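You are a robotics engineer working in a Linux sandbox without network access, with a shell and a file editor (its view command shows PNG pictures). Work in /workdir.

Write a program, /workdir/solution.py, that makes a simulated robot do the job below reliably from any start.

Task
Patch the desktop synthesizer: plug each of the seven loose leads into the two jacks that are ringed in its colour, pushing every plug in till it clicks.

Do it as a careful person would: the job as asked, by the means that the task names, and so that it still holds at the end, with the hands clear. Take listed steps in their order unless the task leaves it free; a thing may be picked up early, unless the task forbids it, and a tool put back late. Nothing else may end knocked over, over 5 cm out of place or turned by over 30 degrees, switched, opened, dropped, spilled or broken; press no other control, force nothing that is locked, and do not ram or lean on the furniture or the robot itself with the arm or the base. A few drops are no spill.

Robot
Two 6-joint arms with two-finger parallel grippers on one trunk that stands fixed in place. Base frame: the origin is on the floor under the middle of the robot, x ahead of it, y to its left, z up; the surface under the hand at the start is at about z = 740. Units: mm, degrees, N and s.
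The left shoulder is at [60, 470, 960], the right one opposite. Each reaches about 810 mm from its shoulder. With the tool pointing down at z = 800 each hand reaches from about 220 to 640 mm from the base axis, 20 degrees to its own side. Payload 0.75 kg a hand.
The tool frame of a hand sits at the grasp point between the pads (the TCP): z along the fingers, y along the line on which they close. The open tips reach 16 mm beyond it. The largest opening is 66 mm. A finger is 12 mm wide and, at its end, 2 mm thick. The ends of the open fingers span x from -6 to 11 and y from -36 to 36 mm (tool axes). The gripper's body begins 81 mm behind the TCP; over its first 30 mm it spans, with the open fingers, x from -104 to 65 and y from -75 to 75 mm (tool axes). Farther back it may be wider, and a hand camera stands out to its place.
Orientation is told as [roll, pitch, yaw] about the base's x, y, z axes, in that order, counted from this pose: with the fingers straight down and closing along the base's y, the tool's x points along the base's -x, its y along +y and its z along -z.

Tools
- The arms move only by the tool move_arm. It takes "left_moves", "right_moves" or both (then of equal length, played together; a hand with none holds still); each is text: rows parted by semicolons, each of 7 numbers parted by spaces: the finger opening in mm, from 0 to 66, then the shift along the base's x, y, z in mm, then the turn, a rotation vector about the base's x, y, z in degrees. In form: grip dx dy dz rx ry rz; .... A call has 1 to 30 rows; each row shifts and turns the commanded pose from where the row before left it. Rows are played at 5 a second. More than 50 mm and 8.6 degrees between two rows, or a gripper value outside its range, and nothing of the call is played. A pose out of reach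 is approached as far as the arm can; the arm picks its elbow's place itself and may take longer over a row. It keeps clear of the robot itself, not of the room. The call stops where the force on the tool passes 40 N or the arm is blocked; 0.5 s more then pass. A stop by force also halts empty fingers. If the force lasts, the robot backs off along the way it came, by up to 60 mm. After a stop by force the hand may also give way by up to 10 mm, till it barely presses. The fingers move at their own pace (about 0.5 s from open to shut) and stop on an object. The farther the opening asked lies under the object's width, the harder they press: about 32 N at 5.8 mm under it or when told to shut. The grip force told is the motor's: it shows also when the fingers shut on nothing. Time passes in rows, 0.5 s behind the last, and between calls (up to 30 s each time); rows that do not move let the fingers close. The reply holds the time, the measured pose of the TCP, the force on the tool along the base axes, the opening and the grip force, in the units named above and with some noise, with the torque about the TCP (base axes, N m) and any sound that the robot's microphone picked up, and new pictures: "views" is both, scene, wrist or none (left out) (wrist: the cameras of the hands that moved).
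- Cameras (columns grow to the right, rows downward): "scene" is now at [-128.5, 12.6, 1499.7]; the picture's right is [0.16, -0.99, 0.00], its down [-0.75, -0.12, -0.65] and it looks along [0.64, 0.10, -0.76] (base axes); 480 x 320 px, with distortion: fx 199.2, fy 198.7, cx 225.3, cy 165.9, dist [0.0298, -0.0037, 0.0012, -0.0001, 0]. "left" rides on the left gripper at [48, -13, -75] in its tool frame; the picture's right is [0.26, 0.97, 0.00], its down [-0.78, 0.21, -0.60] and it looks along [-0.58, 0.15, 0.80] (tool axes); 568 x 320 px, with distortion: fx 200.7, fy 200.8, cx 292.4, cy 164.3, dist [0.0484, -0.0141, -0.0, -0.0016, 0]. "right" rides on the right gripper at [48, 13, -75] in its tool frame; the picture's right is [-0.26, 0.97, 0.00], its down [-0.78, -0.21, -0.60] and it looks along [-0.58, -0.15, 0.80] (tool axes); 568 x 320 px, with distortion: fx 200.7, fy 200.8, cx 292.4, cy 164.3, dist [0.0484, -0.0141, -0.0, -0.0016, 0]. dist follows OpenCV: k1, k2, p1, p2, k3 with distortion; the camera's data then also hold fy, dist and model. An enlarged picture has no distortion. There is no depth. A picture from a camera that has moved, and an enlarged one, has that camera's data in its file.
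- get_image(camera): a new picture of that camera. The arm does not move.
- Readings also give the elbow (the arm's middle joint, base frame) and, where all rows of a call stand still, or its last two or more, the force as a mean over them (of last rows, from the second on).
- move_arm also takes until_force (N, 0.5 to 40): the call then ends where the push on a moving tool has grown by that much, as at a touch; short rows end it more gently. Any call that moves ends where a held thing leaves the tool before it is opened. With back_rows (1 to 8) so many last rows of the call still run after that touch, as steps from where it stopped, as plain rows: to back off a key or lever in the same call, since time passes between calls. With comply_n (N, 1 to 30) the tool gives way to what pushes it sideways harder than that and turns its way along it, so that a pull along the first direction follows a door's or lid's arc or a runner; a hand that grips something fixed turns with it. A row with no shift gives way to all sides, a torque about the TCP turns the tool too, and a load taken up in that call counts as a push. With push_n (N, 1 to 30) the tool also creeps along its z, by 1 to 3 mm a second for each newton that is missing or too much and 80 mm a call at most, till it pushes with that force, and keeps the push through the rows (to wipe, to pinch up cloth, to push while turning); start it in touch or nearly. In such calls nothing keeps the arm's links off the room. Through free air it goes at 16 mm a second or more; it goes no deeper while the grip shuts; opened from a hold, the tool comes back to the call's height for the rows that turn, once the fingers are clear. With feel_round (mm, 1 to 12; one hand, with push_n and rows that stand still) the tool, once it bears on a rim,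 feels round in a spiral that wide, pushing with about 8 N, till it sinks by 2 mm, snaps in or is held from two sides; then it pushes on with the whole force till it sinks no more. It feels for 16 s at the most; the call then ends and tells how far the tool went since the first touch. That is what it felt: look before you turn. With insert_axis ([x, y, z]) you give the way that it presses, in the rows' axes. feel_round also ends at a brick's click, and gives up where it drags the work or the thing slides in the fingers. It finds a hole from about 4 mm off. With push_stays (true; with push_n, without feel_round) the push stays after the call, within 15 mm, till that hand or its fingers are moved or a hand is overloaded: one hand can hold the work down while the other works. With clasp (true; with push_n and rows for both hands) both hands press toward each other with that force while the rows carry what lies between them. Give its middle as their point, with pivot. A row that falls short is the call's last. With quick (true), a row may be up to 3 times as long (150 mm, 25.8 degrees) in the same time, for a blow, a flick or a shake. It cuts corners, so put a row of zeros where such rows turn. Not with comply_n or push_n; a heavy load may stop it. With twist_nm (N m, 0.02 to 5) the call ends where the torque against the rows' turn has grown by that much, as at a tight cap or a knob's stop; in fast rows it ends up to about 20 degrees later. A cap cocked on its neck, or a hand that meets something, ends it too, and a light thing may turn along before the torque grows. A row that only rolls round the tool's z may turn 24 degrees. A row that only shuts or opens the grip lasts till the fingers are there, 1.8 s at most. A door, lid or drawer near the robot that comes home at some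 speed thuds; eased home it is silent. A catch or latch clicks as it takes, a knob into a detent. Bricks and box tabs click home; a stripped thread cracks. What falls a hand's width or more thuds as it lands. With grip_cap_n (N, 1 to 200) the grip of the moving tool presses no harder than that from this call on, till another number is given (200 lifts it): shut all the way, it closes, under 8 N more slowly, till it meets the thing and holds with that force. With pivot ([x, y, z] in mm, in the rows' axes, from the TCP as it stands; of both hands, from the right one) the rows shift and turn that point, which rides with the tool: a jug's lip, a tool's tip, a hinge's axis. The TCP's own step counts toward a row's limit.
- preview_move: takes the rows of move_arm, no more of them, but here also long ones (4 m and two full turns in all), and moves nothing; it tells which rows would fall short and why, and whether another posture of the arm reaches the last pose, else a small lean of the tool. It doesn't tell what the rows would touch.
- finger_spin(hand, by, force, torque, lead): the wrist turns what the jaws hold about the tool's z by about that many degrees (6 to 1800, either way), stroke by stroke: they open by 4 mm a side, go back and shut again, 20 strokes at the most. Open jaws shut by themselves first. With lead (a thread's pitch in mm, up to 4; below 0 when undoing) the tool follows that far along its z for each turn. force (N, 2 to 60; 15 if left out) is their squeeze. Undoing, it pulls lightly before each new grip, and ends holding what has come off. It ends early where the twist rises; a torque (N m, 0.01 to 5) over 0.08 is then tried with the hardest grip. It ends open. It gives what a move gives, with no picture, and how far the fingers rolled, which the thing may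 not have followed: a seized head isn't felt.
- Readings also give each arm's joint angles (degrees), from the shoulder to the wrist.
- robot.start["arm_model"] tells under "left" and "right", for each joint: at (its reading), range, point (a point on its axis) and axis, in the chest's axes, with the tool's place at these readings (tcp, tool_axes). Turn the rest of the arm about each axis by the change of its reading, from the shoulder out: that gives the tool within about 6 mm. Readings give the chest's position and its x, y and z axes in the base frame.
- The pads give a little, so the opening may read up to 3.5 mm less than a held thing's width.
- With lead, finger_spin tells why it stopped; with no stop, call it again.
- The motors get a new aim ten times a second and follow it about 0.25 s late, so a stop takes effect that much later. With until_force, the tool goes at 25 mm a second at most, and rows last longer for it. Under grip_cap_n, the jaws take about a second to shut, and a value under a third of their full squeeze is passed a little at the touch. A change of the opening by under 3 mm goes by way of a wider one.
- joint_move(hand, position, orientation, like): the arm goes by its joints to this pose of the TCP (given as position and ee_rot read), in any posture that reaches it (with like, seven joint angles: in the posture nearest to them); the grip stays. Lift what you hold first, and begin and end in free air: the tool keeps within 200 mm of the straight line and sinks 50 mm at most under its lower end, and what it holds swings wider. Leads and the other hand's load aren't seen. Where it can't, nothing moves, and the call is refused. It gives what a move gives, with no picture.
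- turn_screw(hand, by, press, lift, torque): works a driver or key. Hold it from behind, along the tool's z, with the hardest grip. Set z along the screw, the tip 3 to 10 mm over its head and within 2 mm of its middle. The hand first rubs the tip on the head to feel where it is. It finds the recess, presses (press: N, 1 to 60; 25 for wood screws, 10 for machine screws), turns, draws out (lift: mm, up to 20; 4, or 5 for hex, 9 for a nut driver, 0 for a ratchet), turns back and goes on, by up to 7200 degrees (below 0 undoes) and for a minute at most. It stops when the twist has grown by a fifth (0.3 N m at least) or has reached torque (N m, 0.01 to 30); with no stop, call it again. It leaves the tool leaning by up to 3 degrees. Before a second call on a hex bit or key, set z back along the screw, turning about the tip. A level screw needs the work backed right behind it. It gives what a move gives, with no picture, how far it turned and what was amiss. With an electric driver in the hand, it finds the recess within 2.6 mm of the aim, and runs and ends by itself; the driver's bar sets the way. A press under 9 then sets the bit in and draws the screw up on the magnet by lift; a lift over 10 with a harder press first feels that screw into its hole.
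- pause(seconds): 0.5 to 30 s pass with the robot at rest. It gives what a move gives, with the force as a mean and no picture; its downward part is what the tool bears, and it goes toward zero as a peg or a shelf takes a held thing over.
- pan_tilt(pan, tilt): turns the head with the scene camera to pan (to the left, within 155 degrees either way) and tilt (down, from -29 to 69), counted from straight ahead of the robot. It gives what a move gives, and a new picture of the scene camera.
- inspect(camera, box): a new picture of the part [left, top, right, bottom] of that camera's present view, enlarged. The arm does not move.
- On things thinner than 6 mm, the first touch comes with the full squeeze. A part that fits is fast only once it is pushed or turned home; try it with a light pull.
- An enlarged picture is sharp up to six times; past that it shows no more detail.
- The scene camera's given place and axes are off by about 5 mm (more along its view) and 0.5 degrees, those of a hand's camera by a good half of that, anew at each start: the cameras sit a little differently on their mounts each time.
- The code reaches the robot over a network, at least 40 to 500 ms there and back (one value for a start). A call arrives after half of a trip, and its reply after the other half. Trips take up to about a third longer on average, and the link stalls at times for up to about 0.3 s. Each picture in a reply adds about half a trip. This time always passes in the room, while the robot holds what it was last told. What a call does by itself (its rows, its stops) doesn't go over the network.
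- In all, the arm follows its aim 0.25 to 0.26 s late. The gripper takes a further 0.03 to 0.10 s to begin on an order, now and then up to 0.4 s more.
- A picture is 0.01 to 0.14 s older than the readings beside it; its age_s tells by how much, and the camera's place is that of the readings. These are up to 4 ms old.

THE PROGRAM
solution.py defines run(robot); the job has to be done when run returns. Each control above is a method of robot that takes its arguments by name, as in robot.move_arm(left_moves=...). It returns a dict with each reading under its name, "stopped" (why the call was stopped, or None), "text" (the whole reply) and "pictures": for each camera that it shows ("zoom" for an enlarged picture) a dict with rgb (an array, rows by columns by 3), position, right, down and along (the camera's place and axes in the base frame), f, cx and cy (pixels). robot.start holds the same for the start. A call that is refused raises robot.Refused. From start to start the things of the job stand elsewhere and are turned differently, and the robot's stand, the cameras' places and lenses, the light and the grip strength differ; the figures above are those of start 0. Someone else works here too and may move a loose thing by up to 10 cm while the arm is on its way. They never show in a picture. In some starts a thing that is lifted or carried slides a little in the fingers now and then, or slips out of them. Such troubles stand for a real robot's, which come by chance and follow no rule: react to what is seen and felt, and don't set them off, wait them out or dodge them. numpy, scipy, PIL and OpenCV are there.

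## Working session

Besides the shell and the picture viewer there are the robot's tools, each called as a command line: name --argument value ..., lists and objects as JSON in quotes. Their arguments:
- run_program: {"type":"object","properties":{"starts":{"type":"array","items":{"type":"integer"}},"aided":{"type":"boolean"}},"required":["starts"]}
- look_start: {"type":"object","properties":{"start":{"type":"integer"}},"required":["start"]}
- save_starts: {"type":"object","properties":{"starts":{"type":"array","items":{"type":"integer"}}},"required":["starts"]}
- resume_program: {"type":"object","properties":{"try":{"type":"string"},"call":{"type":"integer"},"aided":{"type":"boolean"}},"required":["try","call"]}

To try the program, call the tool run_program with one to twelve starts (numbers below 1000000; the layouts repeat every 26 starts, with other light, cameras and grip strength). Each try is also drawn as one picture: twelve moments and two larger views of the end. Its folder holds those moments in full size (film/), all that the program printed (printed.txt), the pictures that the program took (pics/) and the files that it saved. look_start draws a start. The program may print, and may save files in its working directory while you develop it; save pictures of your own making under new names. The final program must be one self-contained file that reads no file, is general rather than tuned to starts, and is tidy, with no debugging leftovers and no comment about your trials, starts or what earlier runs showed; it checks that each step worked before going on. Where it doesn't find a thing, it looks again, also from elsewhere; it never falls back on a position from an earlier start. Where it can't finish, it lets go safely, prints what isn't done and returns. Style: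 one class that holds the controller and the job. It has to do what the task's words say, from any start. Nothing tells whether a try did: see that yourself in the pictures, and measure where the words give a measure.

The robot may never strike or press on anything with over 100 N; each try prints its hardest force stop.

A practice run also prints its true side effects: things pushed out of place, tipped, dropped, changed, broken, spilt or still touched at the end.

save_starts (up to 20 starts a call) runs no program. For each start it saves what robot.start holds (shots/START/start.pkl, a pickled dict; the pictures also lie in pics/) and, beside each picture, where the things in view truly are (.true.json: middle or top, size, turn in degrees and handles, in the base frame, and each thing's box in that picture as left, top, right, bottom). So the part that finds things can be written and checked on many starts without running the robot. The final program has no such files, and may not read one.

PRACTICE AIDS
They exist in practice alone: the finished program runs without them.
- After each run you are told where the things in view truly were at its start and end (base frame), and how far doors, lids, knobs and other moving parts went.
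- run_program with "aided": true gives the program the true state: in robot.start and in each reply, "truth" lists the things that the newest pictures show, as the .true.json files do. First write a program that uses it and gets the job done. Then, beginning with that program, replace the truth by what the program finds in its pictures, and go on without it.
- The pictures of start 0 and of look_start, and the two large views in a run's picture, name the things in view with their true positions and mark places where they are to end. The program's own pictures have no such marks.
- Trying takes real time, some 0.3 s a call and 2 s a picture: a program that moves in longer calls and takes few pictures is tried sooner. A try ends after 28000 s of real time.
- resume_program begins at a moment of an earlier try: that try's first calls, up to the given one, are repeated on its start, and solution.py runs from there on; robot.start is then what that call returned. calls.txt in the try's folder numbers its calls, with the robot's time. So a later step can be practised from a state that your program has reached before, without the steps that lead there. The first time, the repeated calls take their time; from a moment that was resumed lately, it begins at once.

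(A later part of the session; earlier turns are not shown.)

```bash
cd /workdir; sed -n 440,900p src/d_job.py
```

```text
                + 8 * self.clutter(beside, 1, own=True).mean() + excess(np.degrees(np.arccos(-sight[..., 2])), 25, 20))

    def jack_costs(self, hand, held, jack):
        """Costs of seating a plug in this jack, for each azimuth of the fingers on the panel."""
        p, R = tool_pose(held, self.jack(jack) + UP * FRONT, self.panel[0] @ standing(AZIMUTHS))
        q = inverse(hand, p, R)
        lever = np.cross(R[:, :, 2], UP)[:, None] @ (turn(2, q[:, 0]) @ turn(1, q[:, 1] + q[:, 2]))[:, :, 2:]
        sight = (p + R @ self.eye[hand][1] - self.jack(jack))[:, None, :2] * np.linspace(0.25, 0.8, 12)[:, None]
        others = self.seated - {jack}
        hidden = sum(ramp(norm(sight - (self.jack(other) - self.jack(jack))[:2]).min(1), 15, 6) for other in others)
        return self.costs(hand, p, R, 14., self.obstacles(others, 1000.)) + 2 * lever.ravel() ** 2 + 0.5 * hidden

    def clutter(self, points, blur, own=False):
        """The share of the table round these points that is not bare; the lead at hand counts only if so asked."""
        return 1 - self.ground_at(points, 0 if own else 1, blur)

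    def ground_at(self, points, layer, blur):
        image = cv2.GaussianBlur(self.ground[..., layer], (0, 0), blur / 2, borderType=cv2.BORDER_CONSTANT)
        return sample(image, np.atleast_2d(points[..., :2] - WORKSPACE[0])[..., ::-1] / 2).reshape(points.shape[:-1])

    def leeway(self, plug):
        """How far beyond a plug there is room for the hand: where a cable that runs away from the robot vanishes, a thing
        stands on it."""
        steps = np.arange(24, 90, 4)
        behind = plug.middle - patch(steps, range(-20, 21, 2)) @ turn(2, plug.yaw).T
        hidden = self.ground_at(behind, 2, 1).reshape(len(steps), -1).max(1) < 0.5
        return steps[hidden.argmax()] - 24 if hidden.any() and heading(plug.yaw)[0] < -0.5 else 65

    def places(self):
        """Bare places before and beside the synthesizer where a plug can be set down, and their costs."""
        u, v, turns = np.array(list(itertools.product(range(20, -180, -15), range(-325, 326, 25), TURNS))).T
        middles = self.panel[1] + np.c_[u, v, np.full(len(u), PLUG_RADIUS - PANEL_HEIGHT)] @ self.panel[0].T
        yaws = turns + bearing(self.panel[0][:, 0])
        footprint = middles[:, None] + patch(np.arange(-24, 25, 6), np.arange(-15, 16, 5)) @ np.swapaxes(turn(2, yaws), 1, 2)
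        costs = 3 * ramp(self.clutter(footprint, 2).mean(1), 0.02, 0.25) + 4 * self.clutter(middles, 22)
        return Plug(middles[costs < 4], yaws[costs < 4]), costs[costs < 4]

    def tether_costs(self, plug, places, mate, length):
        """Costs of moving a plug to these places while the other end of its cable stays where it is."""
        away = (places.middle - mate)[:, :2]
        return (excess(norm(away), length, 20) + excess(130, norm(away), 50) + (wrap(bearing(away) - places.yaw) / 80) ** 2
                + (norm(places.middle - plug.middle) / 200) ** 2 + (wrap(places.yaw - plug.yaw) / 150) ** 2)

    def trail_costs(self, plug, jack):
        """Costs of a plug lying here while its mate goes into the jack. From afar it is dragged nearer, and if it points
        toward the jack it swings round: the table should be bare where it ends. It also creeps toward the synthesizer, where
        the fingers need room."""
        away = (plug.middle - self.jack(jack)) * [1, 1, 0]
        drag, swing = np.maximum(norm(away) - SLACK, 0), ramp((away * heading(plug.yaw)).sum(-1), 120, -20)
        dragged, upset = plug.middle - drag[..., None] * unit(away), np.maximum(ramp(drag, 0, 40), swing)
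        rest = dragged - 45 * swing[..., None] * AHEAD
        return (swing ** 2 + (drag / 110) ** 2 + 4 * ramp(box_distance(dragged, *self.panel, *CASE), 62, 36) ** 2
                + upset * (10 * self.clutter(rest, 22) + 4 * self.clutter((rest + plug.middle) / 2, 22)))

    def hang_costs(self, hand, start, places, jack):
        """Costs of lifting a whole lead from a start and laying it out behind these places."""
        track = places.middle - np.array([HANG_SPAN + 10, LAID_SPAN, 210, 140, 70])[:, None, None] * heading(places.yaw)
        return (0.6 + [4, 8, 2, 2, 2] @ self.clutter(track, 20) + self.trail_costs(Plug(track[1], places.yaw + 180), jack)
                + excess(self.edge + 70, track[1, :, 0], 22)
                + (norm(track[0] - start) / 700) ** 2 + excess(norm((track[0] - SHOULDER[hand])[:, :2]), 560, 120))

    def detour(self, hand, plug, picking, places, hang, seating, passing):
        """The best plan that sets a plug down at one of these places on its way; seating and passing are the costs from there
        on if the hand shifts its grip and plugs it in, and if it lets go."""
        best = picking.reshape(*picking.shape[:2], -1).argmin(2)[..., None, None]
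        grasps = np.take_along_axis(GRASPS.reshape(*picking.shape[:2], -1, 4), best, 2)
        before, after = inverse(hand, *grasp_pose(plug, grasps)), inverse(hand, *grasp_pose(places, GRASPS[..., 0, :]))
        laying = self.grasp_costs(hand, places, GRASPS[..., 0, :], self.obstacles(self.seated))
        jumps = abs(np.diff(after, axis=1, prepend=after[:, :1])).max(-1) > 120
        shifting = np.maximum.accumulate(np.where(jumps | (GRASPS[..., 0, 1] == 0), np.inf, laying), 1) + seating
        travel = (abs(after - before)[..., 3:].max(-1) / 180) ** 2
        moving = np.where(hang, 0.3, 1) * travel + picking.min((2, 3))[..., None]
        costs = moving + np.minimum(shifting, laying + passing)
        k, *grasp = index = least(costs)
        WHY[costs[index]] = f"pick {picking.min((2, 3))[grasp[0], grasp[1]]:.1f} travel {travel[index]:.1f} lay {laying[index]:.1f} turn {laying[(k, slice(0, grasp[0] + 1), *grasp[1:])].max():.1f} {WHY['base'](k)}"  #D
        return (costs[index], grasps[grasp[0], grasp[1], 0], shifting[index] < (laying + passing)[index],
                Plug(places.middle[k], places.yaw[k]), GRASPS[(*grasp, 0)], hang.ravel()[k])

    def plans(self, name, plugs):
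        """Ways to go on with a lead: straight to a jack, or by way of a place before the synthesizer."""
        jacks = self.open_jacks(name)
        places, bareness = self.places()
        ready = {hand: self.grasp_costs(hand, places, GRASPS[0, 0, :, 0], self.obstacles(())).min(1) for hand in HANDS}
        able = {hand: strain(inverse(hand, *grasp_pose(places, GRASPS[1::3, :, 0, 0]))).min((1, 2)) for hand in HANDS}
        picking = {(hand, k): self.pick_costs(hand, plug) for hand in HANDS for k, plug in enumerate(plugs)}
        for jack in jacks:
            seating = {hand: np.array([self.jack_costs(hand, holding(tilt, 180.), jack).min() + (40 - tilt) / 30
                                       for tilt in GRASPS[:2, 0, 0, 0, 0]]) + 0.8 * (JACKS[jack, 0] < 0) for hand in HANDS}
            passing = 1.5 * (1 + self.passes) + np.min([ready[hand] + seating[hand][0] for hand in HANDS], 0)
            for (hand, k), costs in picking.items():
                plug, moving, trailing = plugs[k], np.full((2, len(bareness)), np.inf), np.inf
                if len(jacks) == 1:
                    mate, = set(self.jacks_of(name)) - {jack}
                    moving[0], trailing = self.tether_costs(plug, places, self.jack(mate), 170), 0
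                else:
                    moving[1] = self.hang_costs(hand, plug.middle, places, jack)
                if len(plugs) == 2:
                    mate = plugs[1 - k]
                    trailing = self.trail_costs(mate, jack)
                    if mate.middle[0] < self.panel[1][0] - 60:
                        moving[0] = self.tether_costs(plug, places, mate.middle, 250) + trailing
                direct = costs[:2, 0] + seating[hand][:, None, None] + trailing
                WHY[direct.min()] = f"pick {costs[:2, 0][least(direct)]:.1f} trail {trailing:.1f} seat {seating[hand]}"  #D
                yield Plan(direct.min(), hand, plug, GRASPS[:2, 0][least(direct)], jack)
                base = 0.5 + bareness + moving.min(0)
                rough = base + np.minimum(ready[hand] + seating[hand][0], able[hand] + passing) + costs.min()
                ranked = np.argsort(rough)[:np.sum(rough < rough.min(initial=np.inf) + 5)]
                chosen = np.array([k for yaw in set(places.yaw) for k in ranked[places.yaw[ranked] == yaw][:24:2]], int)
                if len(chosen):
                    column = chosen[:, None, None, None]
                    WHY['base'] = lambda k: f"bare {bareness[chosen[k]]:.1f} move {moving.min(0)[chosen[k]]:.1f} pass {passing[chosen[k]]:.1f} seat {seating[hand][0]:.1f}"  #D
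                    cost, grasp, keep, *way = self.detour(hand, plug, costs, Plug(places.middle[chosen], places.yaw[chosen]),
                                                          moving.argmin(0)[column], (base + seating[hand][0])[column],
                                                          (base + passing)[column])
                    yield Plan(cost, hand, plug, grasp, jack if keep else None, *way)

    def restarts(self, name):
        """Ways to draw a lead's one seated plug out again and lay the whole lead out anew. They grow cheaper with each
        mishap of the other plug, and dearer each time that one is taken."""
        grasp, (places, bareness) = GRASPS[0, 0, 0, 0], self.places()
        for hand, jack in itertools.product(HANDS, self.seated.intersection(self.jacks_of(name))):
            costs = (7 + 4 * self.unplugged - 3 * len(self.mishaps) + self.jack_costs(hand, holding(*grasp[:2]), jack).min()
                     + bareness + self.grasp_costs(hand, places, grasp, self.obstacles(self.seated))
                     + self.hang_costs(hand, self.jack(jack), places, jack))
            for k in np.argsort(costs)[:1]:
                yield Plan(costs[k], hand, None, grasp, None, Plug(places.middle[k], places.yaw[k]), grasp, True)

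    # The job.

    def pick(self, hand, name, plug, grasp):
        """Takes a lying plug. The fingers come down shut, so that no cable gets between them, and open for each look."""
        self.busy, seen, wide = hand, plug, 0.45 * abs(grasp[3])
        plug = Plug(plug.middle + self.offset[hand], plug.yaw)
        self.come_over(hand, *self.backed(hand, plug, grasp, 110))
        for distance, gap, reach, speed in ((65, 44., 36., 45.), (24, 26 + wide, 6., 15.)):
            self.line(hand, *self.backed(hand, plug, grasp, distance), gap=1., speed=speed, tolerance=15.)
            self.grip(hand, gap)
            plug, grasp = self.spot_plug(hand, name, plug, grasp, reach)
        say('   offset', plug.middle - seen.middle)  #D
        self.offset[hand] += np.clip(plug.middle - seen.middle - self.offset[hand], -15, 15) / 2
        self.seize(hand, plug, grasp, 19 + wide)

    def backed(self, hand, plug, grasp, distance):
        """The pose of a grasp, drawn back along the line on which the hand's camera sees the plug."""
        p, R = grasp_pose(plug, grasp)
        return p - distance * R @ unit(grip_point(R) - self.eye[hand][1] - self.mount(hand)), R

    def seize(self, hand, plug, grasp, gap):
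        """Brings the open fingers down on the table round the plug and shuts them."""
        self.line(hand, *self.backed(hand, plug, grasp, -1.5), gap=gap, speed=9., touch=True, tolerance=14.)
        p, R = self.neutral(hand)
        if self.command(hand, [(p - UP, R)] * 3, 0., touch=True)['stopped']:
            self.grip(hand, 0.)
        say('   gap', self.state[hand + '_finger_gap'])  #D
        self.held, self.facets = holding(*grasp[:2]), None
        self.taken = Plug(plug.middle, plug.yaw + grasp[3]), np.r_[grasp[:3], 0]
        self.check_hold(hand)

    def gauge_hold(self, hand, name):
        """Measures how a plug that has just been taken sits; where it does not show well, again a little higher up."""
        for _ in range(2):
            p, R = self.poses[hand]
            around = p + (self.held[1] + patch((-20, 38), (-10, 10)) @ self.held[0].T) @ R.T
            self.spot_held(hand, name, self.placed(hand, self.zoom(hand, around)))
            if self.facets is not None:
                break
            self.line(hand, p + 25 * UP, speed=20.)

    def check_hold(self, hand):
        if not 7.5 < self.state[hand + '_finger_gap'] < 13:
            self.held = None
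            raise Trouble('the fingers do not hold the plug')

    def lay_out(self, hand, name, spot, place, wrist):
        """Lifts the whole lead, steers the held plug's mate over a spot behind the place, lets it down there and draws the
        cable out toward the place."""
        start, now = self.station(hand)
        self.carry(hand, [(outward(hand, start + 30 * UP, 270), now), dangling(hand, outward(hand, start, 380), HANG_HEIGHT, now)],
                   speed=20., ease=4.)
        self.carry(hand, [dangling(hand, spot, height, wrist) for height in (HANG_HEIGHT, TABLE + 365)],
                   speed=28., ease=5.5, tolerance=35.)
        start, now = self.station(hand)
        arc = -50 * (self.poses[hand][1] @ self.held[0][:, 0]) * [1, 1, 0]
        aside = self.spot_mate(name, start - self.offset[hand] + arc - LAID_SPAN * UP) + self.offset[hand] - start
        over = np.r_[spot[:2] - np.clip(aside[:2], [-70, -90], [15, 90]), start[2]]
        start, end = np.r_[over[:2], TABLE + 290], place.middle + 30 * UP
        self.carry(hand, [(over, now), (start, now)], speed=12., ease=3., tolerance=35.)
        self.carry(hand, [(start + (end - start) * [s, s, 1 - (1 - s) ** 0.7], now + (wrist - now) * ramp(s, 0.1, 0.8))
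                          for s in np.linspace(0.1, 1, 10)], speed=22.)
        say('   LAID', place.middle - self.offset[hand] - LAID_SPAN * heading(place.yaw), wrap(place.yaw + 180))  #D

    def move_over(self, hand, place, wrist):
        """Takes the held plug to just above a place on the table."""
        start, now = self.station(hand)
        self.carry(hand, [(start + 60 * UP, now), (np.r_[place.middle[:2], start[2] + 60], wrist), (place.middle + 30 * UP, wrist)],
                   speed=30.)

    def set_down(self, hand, name, place, grasp, hang=False):
        """Sets the held plug on the table. With hang, the whole lead is laid out anew behind it, and again farther in
        for as long as it reaches the table's edge."""
        p, R = grasp_pose(place, grasp)
        wrist, spot = inverse(hand, p + UP * 30, R)[3:], place.middle - HANG_SPAN * heading(place.yaw)
        for inward in (0, 25, 50):
            if hang:
                self.lay_out(hand, name, spot + inward * AHEAD, place, wrist)
            else:
                self.move_over(hand, place, wrist)
            for height in (4, -1, -6, -11):
                self.line(hand, p + height * UP, R, speed=12., touch=True, tolerance=18.)
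                if self.poses[hand][0][2] > p[2] + height + 2:
                    break
            if not (hang and self.overhangs(name, np.array([spot, place.middle]))):
                break

    def shift_grip(self, hand, name, place, grasp):
        """Tilts the fingers into the grasp for plugging in; the plug lies on the table and stays caged between them."""
        p, R = self.poses[hand]
        plug = Plug(np.r_[(p + R @ self.held[1])[:2], (p + R @ grip_point(R))[2]], place.yaw)
        self.grip(hand, 16.)
        self.held, grasps = None, np.linspace(grasp, np.r_[GRASPS[0, 0, 0, 0, 0], grasp[1:]], 16)
        path = inverse(hand, *grasp_pose(Plug(plug.middle + 3 * UP, plug.yaw), grasps))
        self.follow(hand, np.vstack([self.joints(hand), path]), speed=15., tolerance=18.)
        self.seize(hand, *self.spot_plug(hand, name, plug, grasps[-1], 8.), 16.)

    def tip(self, hand):
        """Where the held plug's tip is."""
        p, R = self.poses[hand]
        return p + R @ (self.held[1] + TIP * self.held[0][:, 0])

    def face_jack(self, hand, jack):
        """Takes the jack to be where the head's camera has seen it; gives the best azimuth for the fingers over it."""
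        self.socket = self.panel[0], self.panel[1] + self.offset[hand]
        self.hole = self.jack(jack, self.socket)
        costs = self.jack_costs(hand, self.held, jack)
        if not costs.min() < HOPELESS:
            raise Trouble('the jack is out of reach with this hold')
        return AZIMUTHS[costs.argmin()]

    def sight_jack(self, hand, jack, spread):
        """Renews the hand's own idea of the jack: its hole's place and its axes. Gives the picture."""
        self.socket, picture = self.spot_panel(hand, jack, self.socket, spread)
        offset = (self.jack(jack, self.socket) - self.tip(hand)) @ self.socket[0]
        self.hole = self.tip(hand) + self.panel[0] @ offset
        self.socket = self.socket[0], self.hole - self.socket[0] @ JACKS[jack]
        say('   tip', -offset, 'slant', np.degrees(np.arccos(-self.poses[hand][1] @ self.held[0][:, 0] @ self.socket[0][:, 2])))  #D
        return picture

    def depth(self, hand):
        return self.hole[2] - self.tip(hand)[2]

    def push(self, hand, trim):
        """Pushes the held plug down harder and harder for as long as its pin is in the hole, and home once it has clicked.
        Tells whether it has."""
        (p, R), tip = self.poses[hand], self.tip(hand)

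        def bear(force, angle):
            rock, sunk = rotmat(R[:, 1] * angle), tip[2] - self.tip(hand)[2]
            pivot = np.r_[tip[:2], self.hole[2] + sunk]
            reply = self.press(hand, pivot + rock @ (p - pivot) - (sunk + 2.5) * UP, rock @ R, -force * UP, trim)
            say('   push', force, angle, (self.tip(hand) - self.hole) @ self.panel[0], self.state[hand + '_ft_force'])  #D
            return 'snap' in str(reply.get('heard'))

        for force, angle in PUSHES:
            if bear(force, angle):
                with contextlib.suppress(Trouble):
                    bear(min(force + 6, PUSHES[-1][0]), 0)
                self.command(hand, [self.neutral(hand)], touch=True)
                return True
            if force > 10 and self.depth(hand) < 3.5:
                break
        return False

    def plug_in(self, hand, name, jack):
        """Stands the held plug over the jack, glides its tip into the hole and pushes it in till it clicks."""
        def hover(offset):
            return tool_pose(self.held, self.hole + offset - TIP * axes[:, 0], axes)

        self.gauge_hold(hand, name)
        azimuth = self.face_jack(hand, jack)
        axes = self.panel[0] @ standing(azimuth)
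        radial = bearing(self.hole - SHOULDER[hand])
        oblique = wrap(bearing(-axes[:, 2]) - radial)
        glide = UP - 0.9 * heading(radial + np.copysign(np.clip(abs(oblique), 25, 65), oblique))
        (start, now), goal = self.station(hand), self.hole + (42 + TIP) * UP + 65 * axes[:, 2]
        wrist = inverse(hand, *hover(36 * glide))[3:]
        self.carry(hand, [(start + 30 * UP, now), (start + (goal - start) * [0.15, 0.15, 1], now + 0.1 * (wrist - now)), (goal, wrist)],
                   speed=35., tolerance=18.)
        self.sight_jack(hand, jack, (12., 3.))
        axes, across, aside = self.socket[0] @ standing(azimuth), unit(np.cross(UP, glide)), np.zeros(3)
        misses, drifts, jams = [], [0.], 0
        say('   azimuth', azimuth, 'oblique', oblique, 'glide', glide)  #D
        self.line(hand, *hover(36 * glide), speed=20., tolerance=14.)
        while len(misses) < 6 and jams < 2:
            self.line(hand, *hover(14 * glide), speed=20., tolerance=14.)
            self.line(hand, *hover(9 * glide), tolerance=10.)
            self.check_hold(hand)
            self.spot_held(hand, name, self.sight_jack(hand, jack, (3., 1.)))
            if norm(self.tip(hand) - self.hole) > 28:
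                raise Trouble('the plug does not get over its jack')
            for height in (5, 2, -1.5):
                trim = self.trim(hand)
                self.line(hand, *hover(aside + (height + 0.8) * glide - 0.8 * UP), trim=trim)
            if self.push(hand, trim):
                self.seated.add(jack)
                return
            picture = self.sight_jack(hand, jack, (2.5, 1.))
            depth = self.depth(hand)
            if depth < 6:  # the tip rests beside the hole, which tells how far along the line of sight it truly is
                sight = unit(self.tip(hand) - picture['position'])
                slide = np.clip(depth / (sight @ self.socket[0][:, 2]), -3, 3) * sight
                drifts.append((self.tip(hand) - self.hole - aside) @ across)
                self.held = self.held[0], self.held[1] + slide @ self.poses[hand][1]
                misses = [miss + slide for miss in misses] + [self.tip(hand) - self.hole]
                aside = likeliest_hole(misses) - np.clip(np.mean(drifts), -2, 2) * across
                say('   MISS slide', slide @ sight, 'at', misses[-1], 'next', aside)  #D
            else:
                jams += 1
                say('   JAM', depth)  #D
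            p, R = self.poses[hand]
            self.line(hand, p + UP * (depth + 10), R, speed=8.)
        raise Trouble('the plug has not clicked in')

    def unplug(self, hand, jack):
        """Takes the plug that sits in a jack and draws it out."""
        def around(distance):
            p, R = tool_pose(self.held, self.hole + FRONT * UP, self.socket[0] @ standing(azimuth))
            return p + distance * unit(UP - R[:, 2]), R

        self.busy, self.held, self.facets = hand, holding(*GRASPS[0, 0, 0, 0, :2]), None
        azimuth = self.face_jack(hand, jack)
        self.come_over(hand, *around(110))
        for distance, spread in ((75, (12., 3.)), (35, (3., 1.))):
            self.line(hand, *around(distance), gap=18., speed=25., tolerance=14.)
            self.sight_jack(hand, jack, spread)
        self.line(hand, *around(0), speed=12., tolerance=10.)
        self.grip(hand, 0.)
        self.check_hold(hand)
        p, R = self.poses[hand]
        for force in (12, 17, 22, 27, 32):
            self.press(hand, np.r_[p[:2], self.poses[hand][0][2] + 2], R, force * UP, 0.)
            say('   pull', force, self.poses[hand][0] - p, self.state[hand + '_ft_force'])  #D
            if self.depth(hand) < 4:
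                self.seated.remove(jack)
                return self.line(hand, p + 60 * UP, R, speed=20.)
        self.held = None
        raise Trouble('the plug does not come out')

    def advance(self, name):
        """Does the next step for a lead: plugs in one end, or lays the lead where that can be done."""
        plugs = self.find_lead(name, doubt=len(self.mishaps) == 2)
        if name in FORCE and not self.unplugged and len(self.open_jacks(name)) == 1: plugs = []  #D
        plan = min([*self.plans(name, plugs), *self.restarts(name)], key=lambda plan: plan.cost, default=Plan(np.inf))
        show(plan)  #D
        if not plan.cost < HOPELESS:
            raise Trouble('no hand can take its plug' if plugs else 'no loose plug is to be seen')
        hand = plan.hand
        place = plan.place and Plug(plan.place.middle + self.offset[hand], plan.place.yaw)
        if plan.plug:
            self.pick(hand, name, plan.plug, plan.grasp)
        else:
            self.mishaps, self.unplugged, self.taken = [], self.unplugged + 1, (place, plan.laying, True)
            self.unplug(hand, *self.seated.intersection(self.jacks_of(name)))
        if place:
            self.set_down(hand, name, place, plan.laying, plan.hang)
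            if plan.jack is not None:
                self.shift_grip(hand, name, place, plan.laying)
                self.taken += (plan.hang,)
        if plan.jack is not None:
            self.plug_in(hand, name, plan.jack)
        self.passes = self.passes + 1 if plan.jack is None else 0
        self.withdraw()

    def recover(self, name):
        """After a trouble: notes where it happened, lays a held plug and its cable as they lay before, and withdraws."""
        hand = self.busy
        if hand:
            self.mishaps.append(self.poses[hand])
            self.aim[hand] = self.neutral(hand)
            with contextlib.suppress(Trouble):
                if self.held:
                    self.check_hold(hand)
                    self.set_down(hand, name, *self.taken)
            for _ in range(3):
                with contextlib.suppress(Trouble):
                    return self.withdraw()

    def order(self):
        """The leads in the order of work: what lies before the synthesizer, then those whose jacks others would hem in, then
        each side from the synthesizer outward, which clears the table for the next; last those of the front row alone."""
        pictures = self.survey(*WORKSPACE)
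        found = {name: self.loose_plugs(pictures, WORKSPACE, name) for name in LEADS}
        self.first_seen = {name: np.mean([plug.middle for plug in plugs], 0) for name, plugs in found.items() if plugs}

        def rank(name):
            jacks = JACKS[self.jacks_of(name)]
            neighbours = (norm(jacks[:, None] - JACKS[list(self.rings)]) < 45).sum(1).max() - 1
            aside = (self.first_seen.get(name, self.panel[1]) - self.panel[1])[1]
            return jacks[:, 0].max() < 0, abs(aside) > 160, neighbours < 3, aside < 0, abs(aside)

        return sorted(found, key=rank)

    def connect(self, name):
        """Works on a lead till both its plugs are in, or it has had too many setbacks."""
        self.mishaps, self.unplugged, self.passes, setbacks = [], 0, 0, 0
        for _ in range(12):
            if not self.open_jacks(name) or setbacks >= 6:
                break
            keep(self, name)  #D
            try:
                self.advance(name)
            except (Trouble, self.robot.Refused) as trouble:
                print(f'{name} lead: {trouble}')
                setbacks += 1 if self.busy else 3
                self.recover(name)

    def prepare(self):
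        """Parks the hands and looks for the synthesizer, with the head turned otherwise where it does not show well."""
        for hand in HANDS:
            self.park(hand)
        for pan, tilt in ((0, 52), (-8, 46), (8, 57)):
            self.scene = self.call('pan_tilt', pan=pan, tilt=tilt)['pictures']['scene']
            if restore(self): return  #D
            if self.read_panel():
                return
        raise Trouble('its ringed jacks are not to be seen')

    def run(self):
        try:
            self.prepare()
        except (Trouble, self.robot.Refused) as trouble:
            print(f'The synthesizer is not patched: {trouble}')
            return
        names = self.order()
        names = self.names = self.__dict__.get('names') or names  #D
        names = names[:LIMIT]  #D
        for _ in range(2):
            for name in names:
                self.connect(name)
            keep(self, 'pass')  #D
            pictures = self.track_panel()
            draw_plan(pictures, *self.front_zone())  #D
            names = [name for name in names if self.open_jacks(name)]
            if not names:
                break
        keep(self, 'end')  #D
        print(f"Not fully plugged in: {', '.join(names)}" if names else 'All seven leads are plugged in.')


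def run(robot):
    robot = Counted(robot)  #D
    Patcher(robot).run()
    finish()  #D
```

```bash
cd /workdir; cat src/z_dev.py; cat mk.py; cat tools/exp.sh; cat exp/e34.py; ls exp runs | tail -60
```

```text
import sys, pickle, base64, time
np.set_printoptions(precision=1, suppress=True, linewidth=220, legacy='1.25')
WHY = {}
DEV = {'calls': 0, 'n': 0, 'ims': {}}
class Counted:
    def __init__(s, robot):
        s._r = robot; DEV['robot'] = s; DEV['out'] = sys.stdout; sys.stdout = open('out.txt', 'w', buffering=1); DEV['calls'] = BASE; DEV['time'] = 0; DEV['t0'] = time.time()
    def __getattr__(s, k):
        v = getattr(s._r, k)
        if k in ('start', 'Refused'): return v
        def f(**a):
            DEV['calls'] += 1; r = v(**a); DEV['time'] = r.get('time', DEV['time'])
            if r.get('heard'): say('   heard', r['heard'], k)
            for t in r.get('truth') or []:
                m = t.get('centre')
                if m is not None and 'plug' in str(t.get('name')) and 788 < m[2] < 797.5:
                    key = next((q for q in DEV.setdefault('z', {}) if q[0] == t['name'] and abs(q[1] - m[0]) + abs(q[2] - m[1]) < 22), (t['name'], round(m[0]), round(m[1])))
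                    if DEV['z'].get(key) != (m[2], t.get('foot_top_z')): DEV['z'][key] = m[2], t.get('foot_top_z'); say('   TRUE', k, key, m, t.get('foot_top_z'), t.get('tilt'))
            for p in (r.get('pictures') or {}).values(): p['call'] = DEV['calls']
            return r
        return f
def say(*a): print(f"{DEV['calls']:4d}", *[round(float(x), 2) if isinstance(x, (float, np.floating)) else x for x in a])
def note(kind, **k):
    for key in ('picture', 'side'):
        if key in k: k[key] = dict(k[key]); k[key]['rgb'] = cv2.imencode('.jpg', k[key]['rgb'], [cv2.IMWRITE_JPEG_QUALITY, 97, cv2.IMWRITE_JPEG_SAMPLING_FACTOR, cv2.IMWRITE_JPEG_SAMPLING_FACTOR_444])[1]
    pickle.dump((kind, DEV['calls'], k), open('notes.pkl', 'ab'))
def dots(picture, P, colour):
    im = DEV['ims'].setdefault(picture['call'], picture['rgb'][:, :, ::-1].copy())
    for old in list(DEV['ims'])[:-4]: del DEV['ims'][old]
    for u, v in project(picture, P):
        if abs(u) + abs(v) < 9000: cv2.circle(im, (int(u * 4), int(v * 4)), 4, colour, -1, cv2.LINE_AA, 2)
    cv2.imwrite(f"v{picture['call']:04d}.jpg", im)
def draw(picture, middle, axes):
    dots(picture, np.vstack([plug_rim(picture['position'], middle[None], axes[None, :, 0], np.zeros(1), 0)[0][0], middle + TIP * axes[:, 0]]), (255, 255, 0))
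def draw_edges(picture, middle, axes):
    dots(picture, middle + plug_edges((picture['position'] - middle) @ axes)[0][::2] @ axes.T, (255, 255, 0))
def draw_rings(picture, panel):
    dots(picture, (JACKS[:, None] + circle(RING, 8)).reshape(-1, 3) @ panel[0].T + panel[1], (255, 0, 255))
def draw_plan(pictures, low, high):
    cv2.imwrite(f"s{DEV['calls']:04d}.jpg", plan_view(pictures, plan_grid(low, high + 90 * np.array([1, 0]), 1., TABLE + 5))[::-1, ::-1, ::-1].astype(np.uint8))
def peek(tag):
    if PEEK: cv2.imwrite(f"p{DEV['calls'] + 1:04d}.jpg", DEV['robot'].inspect(camera='scene', box=[105, 70, 345, 230])['pictures']['zoom']['rgb'][:, :, ::-1]); say('  peek', tag)
KEYS = ('panel', 'rings', 'palette', 'offset', 'seated', 'first_seen', 'sightings', 'cast', 'names', 'eye', 'lens')
def keep(job, name):
    say(f"== {name} t={DEV['time']} real={time.time() - DEV['t0']:.0f} seated={sorted(job.seated)}")
    pickle.dump({**{k: getattr(job, k) for k in KEYS}, 'lens': {h: {**job.lens[h], 'rgb': np.zeros((320, 568, 0))} for h in HANDS}}, open(f"state{DEV['calls']:04d}.pkl", 'wb'))
def show(p):
    f = lambda q: q and f'({q.middle[0]:.0f},{q.middle[1]:.0f})@{wrap(q.yaw):.0f}'
    say(' PLAN', p.cost, p.hand, f(p.plug), p.grasp, 'jack', p.jack, *(['via', f(p.place), p.laying, 'HANG' * int(p.hang)] if p.place else []), '|', WHY.get(p.cost)); WHY.clear()
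def restore(job):
    if RESUME: job.__dict__.update(pickle.loads(base64.b64decode(RESUME)))
    return bool(RESUME)
def finish():
    lines = open('out.txt').read().split('\n'); sys.stdout = DEV['out']
    print('\n'.join([l[:110] for l in lines if l and not l[:4].strip().isdigit()] + [l for l in lines if '== end' in l]))
#!/usr/bin/env python3
"""mk.py [final] [limit=N] [peek=1] [resume=runs/xxx:call]"""
import sys,base64,re
a=dict(x.split('=') if '=' in x else (x,1) for x in sys.argv[1:])
src=''.join(open(f'/workdir/src/{f}.py').read() for f in ('a_math','b_kin','c_see','d_job'))
if 'final' in a:
    src=''.join(l for l in src.splitlines(True) if not l.rstrip().endswith('#D'))
else:
    res,base='',0
    if 'resume' in a:
        d,c=a['resume'].split(':'); base=int(c); res=base64.b64encode(open(f'{d}/state{base:04d}.pkl','rb').read()).decode()
    src+=open('/workdir/src/z_dev.py').read()+f"FORCE={a.get('force','')!r}\nLIMIT={a.get('limit',7)}\nPEEK={a.get('peek',0)}\nBASE={base}\nRESUME={res!r}\n"
open('/workdir/solution.py','w').write(src); compile(src,'solution.py','exec')
#!/bin/bash
# exp.sh file : solution.py = dev build + override of Patcher.run
f=$1; shift
./mk.py "$@" && cat $f >> solution.py

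class Exp(Patcher):
    def shot(self, tag):
        pics = self.survey(np.array([380., -620.]), np.array([690., -250.]))
        cv2.imwrite(f'b{DEV["calls"]:04d}_{tag}.jpg', plan_view(pics, plan_grid((350, -700), (860, -200), 1., TABLE + 3))[::-1, ::-1, ::-1].astype(np.uint8))
    def carry(self, hand, stations, **o):
        if o.get('ease') == 4.:
            knots = np.array([np.r_[s] for s in [self.station(hand), *stations]])
            Patcher.carry(self, hand, stations[:1], **o); peek('lift')
            for t in (0.15, 0.3, 0.5, 0.7, 1):
                k = knots[1] + t * (knots[2] - knots[1])
                Patcher.carry(self, hand, [(k[:3], k[3:])], **o)
                cv2.imwrite(f"q{DEV['calls'] + 1:04d}.jpg", self.robot.inspect(camera='scene', box=[260, 80, 380, 180])['pictures']['zoom']['rgb'][:, :, ::-1])
        else:
            Patcher.carry(self, hand, stations, **o)
    def run(self):
        y = self.robot.start['left_position'][1]
        v = min(range(4), key=lambda k: abs(y - (49.0, 69.1, 48.2, 42.8)[k]))
        self.prepare()
        self.names = self.order()
        self.shot('start')
        for name in ('white', 'red')[::1 if v < 2 else -1]:
            keep(self, name)
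            plugs = self.find_lead(name, False)
            want = sorted(plugs, key=lambda p: p.middle[1])[-1 if v % 2 == 0 else 0]
            plan = min([p for p in self.plans(name, plugs) if p.hang and p.plug is want], key=lambda plan: plan.cost)
            show(plan)
            hand = plan.hand
            place = Plug(plan.place.middle + self.offset[hand], plan.place.yaw)
            try:
                self.pick(hand, name, plan.plug, plan.grasp)
                self.set_down(hand, name, place, plan.laying, True)
                self.withdraw()
            except Trouble as t:
                print(name, t); self.recover(name)
            self.shot(name)
        draw_plan(self.track_panel(), *self.front_zone())

def run(robot):
    robot = Counted(robot)
    Exp(robot).run()
    finish()
028_start29
028_start31
028_start37
028_start45
029_start29
029_start31
029_start37
029_start45
030_start53
030_start54
030_start58
030_start60
030_start62
030_start64
030_start65
030_start67
030_start68
030_start69
030_start71
030_start72
031_start31
031_start45
031_start61
031_start73
031_start74
031_start75
031_start76
031_start77
032_start104
032_start109
032_start117
032_start123
033_start0
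033_start13
033_start3
033_start9
035_start13
035_start39
035_start65
035_start91
036_start79
036_start80
036_start82
036_start84
036_start85
036_start86
036_start88
036_start90
037_start143
037_start145
037_start146
037_start147
037_start148
037_start149
037_start150
037_start151
038_start148
038_start149
038_start150
038_start151
```

```bash
cd /workdir; grep -n "TRUE\|heard\|push\|PLAN" runs/038_start149/out.txt | cut -c1-170 | head -120
```

```text
14:  33  PLAN 12.08 right (255,-22)@100 [  0. 180.  12. -12.] jack 14 via (299,-304)@87 [  0. 180.   0.   0.] HANG | pick 2.5 travel 0.0 lay 0.0 turn 0.3 bare 0.2 move 8.
51:  67    push 7 0 [ 0.2 -0.8 -3.4] [4.3, 4.2, 4.4]
52:  68    TRUE move_arm ('blue jack plug', 364, -141) [364.0, -141.0, 797.0] [774.0, 821.0] 5
53:  68    push 11 0 [-1.9 -1.9 -8.7] [3.5, 3.8, 8.4]
54:  69    TRUE move_arm ('blue jack plug', 364, -141) [364.0, -141.0, 793.0] [769.0, 817.0] 5
55:  69    push 15 0 [ -2.   -2.1 -12.9] [4.2, 3.0, 12.8]
56:  70    heard snap move_arm
57:  70    TRUE move_arm ('blue jack plug', 364, -141) [364.0, -141.0, 792.0] [768.0, 816.0] 5
58:  70    push 20 0 [ -2.   -1.6 -14.5] [2.0, -1.4, 21.4]
59:  71    push 26 0 [ -4.7  -2.  -20.7] [2.4, 1.8, 25.2]
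60:  73    TRUE move_arm ('blue jack plug', 364, -141) [365.0, -140.0, 792.0] [768.0, 815.0] 1
66:  78  PLAN 7.53 right (291,-353)@-130 [ 15. 180.   0.   0.] jack 3 via (256,-277)@132 [ 15. 180.   0.   0.]  | pick 2.9 travel 0.1 lay 0.1 turn 0.4 bare 0.4 move 2.4 p
97: 106    push 7 0 [-0.2 -1.  -6.2] [2.6, 3.3, 2.7]
98: 107    TRUE move_arm ('blue jack plug', 327, -78) [327.0, -78.0, 794.0] [770.0, 818.0] 4
99: 107    push 11 0 [ -1.   -1.3 -11.2] [1.2, 2.8, 10.1]
100: 108    heard snap move_arm
101: 108    TRUE move_arm ('blue jack plug', 327, -78) [327.0, -78.0, 792.0] [768.0, 815.0] 3
102: 108    push 15 0 [ -1.4  -1.3 -13.6] [-1.7, -1.3, 20.0]
103: 109    push 21 0 [ -4.3  -2.1 -20.7] [0.7, 2.8, 18.3]
104: 110    TRUE move_arm ('blue jack plug', 327, -78) [326.0, -79.0, 792.0] [768.0, 816.0] 3
105: 111    TRUE move_arm ('blue jack plug', 327, -78) [326.0, -78.0, 792.0] [768.0, 815.0] 1
111: 117  PLAN 3.01 left (404,291)@10 [ 40. 180.   0.   0.] jack 12 | pick 0.0 trail 2.7 seat [0.3 0.4]
134: 137    push 7 0 [-0.1  0.8 -7.8] [3.4, -4.0, 5.6]
135: 138    heard snap move_arm
136: 138    push 11 0 [ -0.2   2.  -13.1] [0.9, -1.9, 13.5]
137: 139    push 17 0 [  0.4   1.4 -13.4] [-0.6, 1.4, 23.3]
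140: 144    TRUE inspect ('orange jack plug', 368, -80) [368.0, -80.0, 792.0] [768.0, 815.0] 1
144: 146  PLAN 10.78 left (394,139)@100 [ 15. 180. -12. -24.] jack 15 via (274,73)@-153 [ 15. 180.   0.   0.]  | pick 3.9 travel 0.3 lay 0.0 turn 0.5 bare 0.2 move 2.3 pa
175: 174    push 7 0 [-0.1  0.  -8.3] [-2.2, 8.2, 8.1]
176: 175    heard snap move_arm
177: 175    push 11 0 [ -1.   -0.1 -13.8] [3.4, -7.7, 13.2]
178: 176    push 17 0 [ -1.2  -0.2 -13.8] [6.5, -15.9, 15.7]
184: 184  PLAN 17.79 right (312,105)@-10 [ 0.  0. 12. 12.] jack None via (256,-277)@117 [ 0.  0. 12.  0.] HANG | pick 4.7 travel 0.6 lay 1.7 turn 5.8 bare 0.4 move 8.5 pa
209: 221  PLAN 3.32 right (255,-278)@120 [ 40. 180.   0.   0.] jack 16 | pick 0.2 trail 2.9 seat [0.2 0.5]
232: 241    push 7 0 [-1.  -0.7 -6.7] [2.8, 2.6, 5.6]
233: 242    heard snap move_arm
234: 242    TRUE move_arm ('purple jack plug', 361, -200) [361.0, -200.0, 792.0] [768.0, 815.0] 1
235: 242    push 11 0 [ -1.2  -2.9 -13.2] [2.2, 1.7, 6.1]
236: 243    TRUE move_arm ('purple jack plug', 361, -200) [361.0, -200.0, 791.0] [768.0, 815.0] 0
237: 243    push 17 0 [ -0.8  -3.  -15.2] [-1.4, -0.4, 22.8]
238: 245    TRUE move_arm ('purple jack plug', 361, -200) [361.0, -200.0, 792.0] [768.0, 815.0] 0
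244: 250  PLAN 5.48 right (392,-423)@-90 [ 25. 180.  12.  12.] jack 6 via (340,-381)@-48 [ 25. 180.   0.   0.]  | pick 1.6 travel 0.0 lay 0.0 turn 0.3 bare 0.9 move 1.2 p
276: 279    push 7 0 [-0.4 -1.8 -7.2] [4.5, 3.6, 5.0]
277: 280    heard snap move_arm
278: 280    TRUE move_arm ('purple jack plug', 321, -168) [321.0, -168.0, 792.0] [768.0, 815.0] 2
279: 280    push 11 0 [ -1.2  -3.8 -13.2] [1.6, 2.2, 9.8]
280: 281    push 17 0 [ -1.   -3.9 -16.1] [0.7, 0.7, 21.3]
286: 289  PLAN 0.38 left (440,149)@3 [ 40. 180.   0.   0.] jack 10 | pick 0.1 trail 0.1 seat [0.2 0.3]
309: 309    push 7 0 [-0.2  1.3 -6.9] [3.5, -5.1, 6.3]
310: 310    heard snap move_arm
311: 310    TRUE move_arm ('yellow jack plug', 371, -19) [371.0, -19.0, 792.0] [768.0, 816.0] 4
312: 310    push 11 0 [  0.1   2.2 -13. ] [0.6, -0.8, 10.1]
313: 311    TRUE move_arm ('yellow jack plug', 371, -19) [371.0, -19.0, 792.0] [768.0, 815.0] 3
314: 311    push 17 0 [  0.8   1.6 -13.7] [1.5, -1.1, 22.1]
321: 328  PLAN 3.74 left (448,104)@30 [ 15. 180. -12.   0.] jack None via (368,143)@42 [ 15. 180.   0.   0.]  | pick 0.2 travel 0.0 lay 0.0 turn 0.0 bare 0.0 move 0.6 pas
339: 347  PLAN 1.13 right (365,149)@60 [ 40. 180.   0. -12.] jack 13 | pick 0.2 trail 0.0 seat [0.9 1.3]
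362: 367    push 7 0 [-1.4 -1.6 -5.8] [2.4, 2.8, 4.5]
363: 368    TRUE move_arm ('yellow jack plug', 366, -111) [366.0, -111.0, 796.0] [772.0, 820.0] 4
364: 368    push 11 0 [-2.  -2.  -9.6] [2.9, 3.3, 13.0]
365: 369    heard snap move_arm
366: 369    TRUE move_arm ('yellow jack plug', 366, -111) [366.0, -111.0, 792.0] [768.0, 816.0] 4
367: 369    push 15 0 [ -2.7  -1.8 -13.6] [2.4, 2.3, 14.6]
368: 370    push 21 0 [ -2.8  -1.  -14.7] [1.6, 2.1, 27.1]
369: 372    TRUE move_arm ('yellow jack plug', 366, -111) [366.0, -110.0, 792.0] [768.0, 815.0] 1
```

```bash
cd /workdir; cat src/b_kin.py
```

```text
def forward(hand, q):
    """Tool position and axes for joint angles (waist, shoulder, elbow, forearm roll, pitch, roll)."""
    R = turn(2, q[..., 0])
    p = SHOULDER[hand] + (R @ turn(1, q[..., 1] + UPPER_ARM_ANGLE))[..., 2] * UPPER_ARM
    R = R @ turn(1, q[..., 1] + q[..., 2])
    p = p + R[..., 2] * FOREARM
    R = R @ wrist_axes(q[..., 3:])
    return p + R[..., 2] * HAND_LENGTH, R


def wrist_axes(wrist):
    return turn(2, wrist[..., 0]) @ turn(1, wrist[..., 1]) @ turn(2, wrist[..., 2])


def arm_angles(hand, position, point, elbow):
    """Waist, shoulder and elbow that bring a point of the forearm's frame nearest to a position, within the elbow's range."""
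    w = position - SHOULDER[hand]
    radius = np.sqrt(np.maximum(norm(w[..., :2]) ** 2 - point[..., 1] ** 2, 1))
    length = np.hypot(point[..., 0], point[..., 2])
    bend = np.arccos(np.clip((radius ** 2 + w[..., 2] ** 2 - UPPER_ARM ** 2 - length ** 2) / (2 * UPPER_ARM * length), -1, 1))
    offset = np.arctan2(point[..., 0], point[..., 2]) - np.radians(UPPER_ARM_ANGLE)
    bend = np.clip(bend - offset, *np.radians(elbow)) + offset
    lean = np.arctan2(radius, w[..., 2]) - np.arctan2(length * np.sin(bend), UPPER_ARM + length * np.cos(bend))
    return np.stack([bearing(w) - np.degrees(np.arctan2(point[..., 1], radius)), np.degrees(lean) - UPPER_ARM_ANGLE,
                     np.degrees(bend - offset)], -1)


def inverse(hand, p, R):
    """Joint angles for a tool pose, with the elbow up and a positive wrist pitch."""
    arm = arm_angles(hand, p - R[..., 2] * HAND_LENGTH, UP * FOREARM, (0., 180.))
    M = np.swapaxes(turn(2, arm[..., 0]) @ turn(1, arm[..., 1] + arm[..., 2]), -1, -2) @ R
    wrist = [bearing(M[..., 2]), np.degrees(np.arccos(np.clip(M[..., 2, 2], -1, 1))),
             np.degrees(np.arctan2(M[..., 2, 1], -M[..., 2, 0]))]
    return np.concatenate([arm, np.stack(wrist, -1)], -1)


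def steer(hand, point, position, wrist):
    """Joint angles that bring a point of the tool as near to a position as they can with the wrist's angles given."""
    offset = UP * FOREARM + (wrist_axes(wrist) @ (UP * HAND_LENGTH + point)[..., None])[..., 0]
    return np.concatenate([arm_angles(hand, position, offset, (24., 158.)), wrist], -1)


def outward(hand, point, radius):
    """The point, moved out to this distance from the shoulder if it is nearer, so that the gripper can rise past that."""
    away = (point - SHOULDER[hand]) * [1, 1, 0]
    return point + unit(away) * max(radius - norm(away), 0)


def dangling(hand, point, height, wrist):
    """The place this high over a point, and wrist angles that hold a lead there: at about the yaw of the given ones, with the
    fingers as far down as the arm's reach allows, so that the cable cannot wind round them."""
    position = np.r_[point[:2], height]
    return position, (0, np.interp(norm(position - SHOULDER[hand]), (530, 720), (100, 40)), np.clip(wrist[2] + 0.7 * wrist[0], -150, 150))


def sag(q):
    """What has to be added to joint angles so that the soft joints come to rest there."""
    forearm = turn(1, q[1] + q[2])
    moment = np.cross(UP, (forearm @ wrist_axes(q[3:]))[:, 2])
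    upper, lower = np.sin(np.radians(q[1] + UPPER_ARM_ANGLE)), forearm[0, 2]
    return -np.array([0, 0.25 * upper + 0.85 * lower + 0.27 * moment[1], 0.66 * lower,
                      moment @ forearm[:, 2], 0.32 * moment @ (forearm @ turn(2, q[3]))[:, 1], 0])


def strain(q):
    """Cost of a posture: it rises toward the joints' ends and the straight wrist, and is infinite past them."""
    parts = np.stack([ramp(q[..., 1], 60, 68.5), ramp(q[..., 2], 55, 34), ramp(q[..., 2], 150, 165),
                      ramp(abs(q[..., 3]), 145, 165), ramp(q[..., 4], 27, 13), ramp(q[..., 4], 100, 118),
                      ramp(abs(q[..., 5]), 150, 166)])
    return np.where(parts.max(0) < 1, (parts ** 2).sum(0), np.inf)


def tool_axes(azimuth, tilt, roll, lean=0.):
    """Fingers tilted from straight down toward the azimuth; at roll 0 the hand camera is underneath."""
    return turn(2, azimuth) @ turn(0, lean) @ turn(1, 180 - np.asarray(tilt)) @ turn(2, roll)


def grip_point(R):
    """Where a lying plug's axis crosses the pads when the fingertips touch the table with these axes."""
    rise = R[..., 2, 0]
    return np.stack([3.6 - 3.3 * rise, 0 * rise, 11 + 1.3 * abs(rise)], -1)


def holding(tilt, roll):
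    """A plug's axes and middle in tool axes, once it is picked up with this tilt and roll."""
    R = tool_axes(0., tilt, roll)
    return np.swapaxes(R, -1, -2), grip_point(R) - GRIP * R[..., 0, :]


def lying(yaw, lean=0.):
    return turn(2, yaw) @ turn(0, lean)


def standing(azimuth):
    """Axes of a plug with its pin down and the fingers pointing toward the azimuth."""
    return turn(2, azimuth + 180) @ turn(1, 90.)


def tool_pose(held, middle, axes):
    """The tool's pose that gives a held plug this middle and these axes."""
    R = axes @ np.swapaxes(held[0], -1, -2)
    return middle - (R @ held[1][..., None])[..., 0], R


def grasp_pose(plug, grasp):
    """The tool's pose with the open fingers round a lying plug; for many of both, the plugs run along the first axis."""
    tilt, roll, lean, skew = np.moveaxis(grasp, -1, 0)
    yaw = np.reshape(plug.yaw, np.shape(plug.yaw) + (1,) * tilt.ndim)
    middle = plug.middle.reshape(yaw.shape + (3,)) + GRIP * (heading(yaw) - heading(yaw + skew))
    return tool_pose(holding(tilt, roll), middle, lying(yaw + skew, lean))


def finger_points(gap):
    """Corners of both fingers' cross-sections from the tip back, in tool axes."""
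    sections = (((-1.3, 8.5), 1.2, 16), ((-4.6, 10.5), 6, 6), ((-8, 12.5), 11.3, -5), ((-14, 17), 14, -16),
                ((-21, 22), 18, -28), ((-28, 28), 22, -42), ((-18, 18), 22, -70))
    return np.array([[(x, side * (gap / 2 + y), z) for xs, thickness, z in sections for x in xs for y in (0, thickness)]
                     for side in (-1, 1)])


def hand_points(gap):
    """Points on the outline of the fingers, the gripper, its cameras and the wrist, in tool axes."""
    bar = [(x, y, z) for x in (-16, 16) for z in (-76, -100) for y in range(-75, 76, 25)]
    body = [(x, y, z) for y in (-21, 0, 21) for x, z in ((-104, -95), (-106, -112), (-82, -102), (-60, -108), (-80, -135),
                                                          (48, -72), (65, -81), (60, -100), (-30, -150), (30, -150))]
    corners = finger_points(gap).reshape(2, -1, 2, 2, 3)
    return np.vstack([corners.reshape(-1, 3), (corners[:, 1:] + corners[:, :-1]).mean(3).reshape(-1, 3) / 2, bar, body])


def box_distance(P, axes, origin, low, high):
    """How far points lie outside a box; negative inside it."""
    Q = (P - origin) @ axes
    outside = np.maximum(low - Q, Q - high)
    return norm(np.maximum(outside, 0)) + np.minimum(outside.max(-1), 0)


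def crowding(p, R, gap, boxes):
    """Cost of the hand's nearness to the table and to boxes in a row of tool poses."""
    points = hand_points(gap)
    P = p[:, None] + points @ np.swapaxes(R, -1, -2)
    room = np.where(points[:, 2] < -20, P[..., 2] - TABLE, np.inf)
    for box in boxes:
        room = np.minimum(room, box_distance(P, *box))
    margin = 2 + 0.06 * norm(points - [4, 0, 16])
    return (np.maximum(10 - (room - margin).min(-1), 0) / 7) ** 3


def paced(hand, path, speed, ease):
    """Rows along a dense joint path, at most speed mm apart, that gather and lose speed over about ease rows."""
    p, R = forward(hand, path)
    steps = np.max([norm(np.diff(p, axis=0)) / speed, norm(rotvec(R[1:] @ np.swapaxes(R[:-1], 1, 2))) / 8,
                    abs(np.diff(path, axis=0)).max(1) / 11], 0)
    done = np.r_[0, np.cumsum(steps + 1e-9)]
    k = np.arange(int(np.ceil(done[-1] + 0.65 * ease)))
    share = np.minimum(np.minimum(k + 1, 0.5 + 0.75 * k[::-1]) / ease, 1)
    marks = np.cumsum(share) / share.sum() * done[-1]
    return np.stack([np.interp(marks, done, joint) for joint in path.T], -1)


def likeliest_hole(misses):
    """Where to aim next, from the place where a hole is thought to be, after a tip has come down beside it at these places."""
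    P = plan_grid((-5, -5), (5.1, 5.1), 0.5, 0.)
    chance = np.exp(-norm(P) ** 2 / 8) * np.prod([ramp(norm((P - miss)[..., :2]), 0.8, 2.2) + 0.02 for miss in misses], 0)
    return P[least(-cv2.GaussianBlur(chance, (0, 0), 2))]
```

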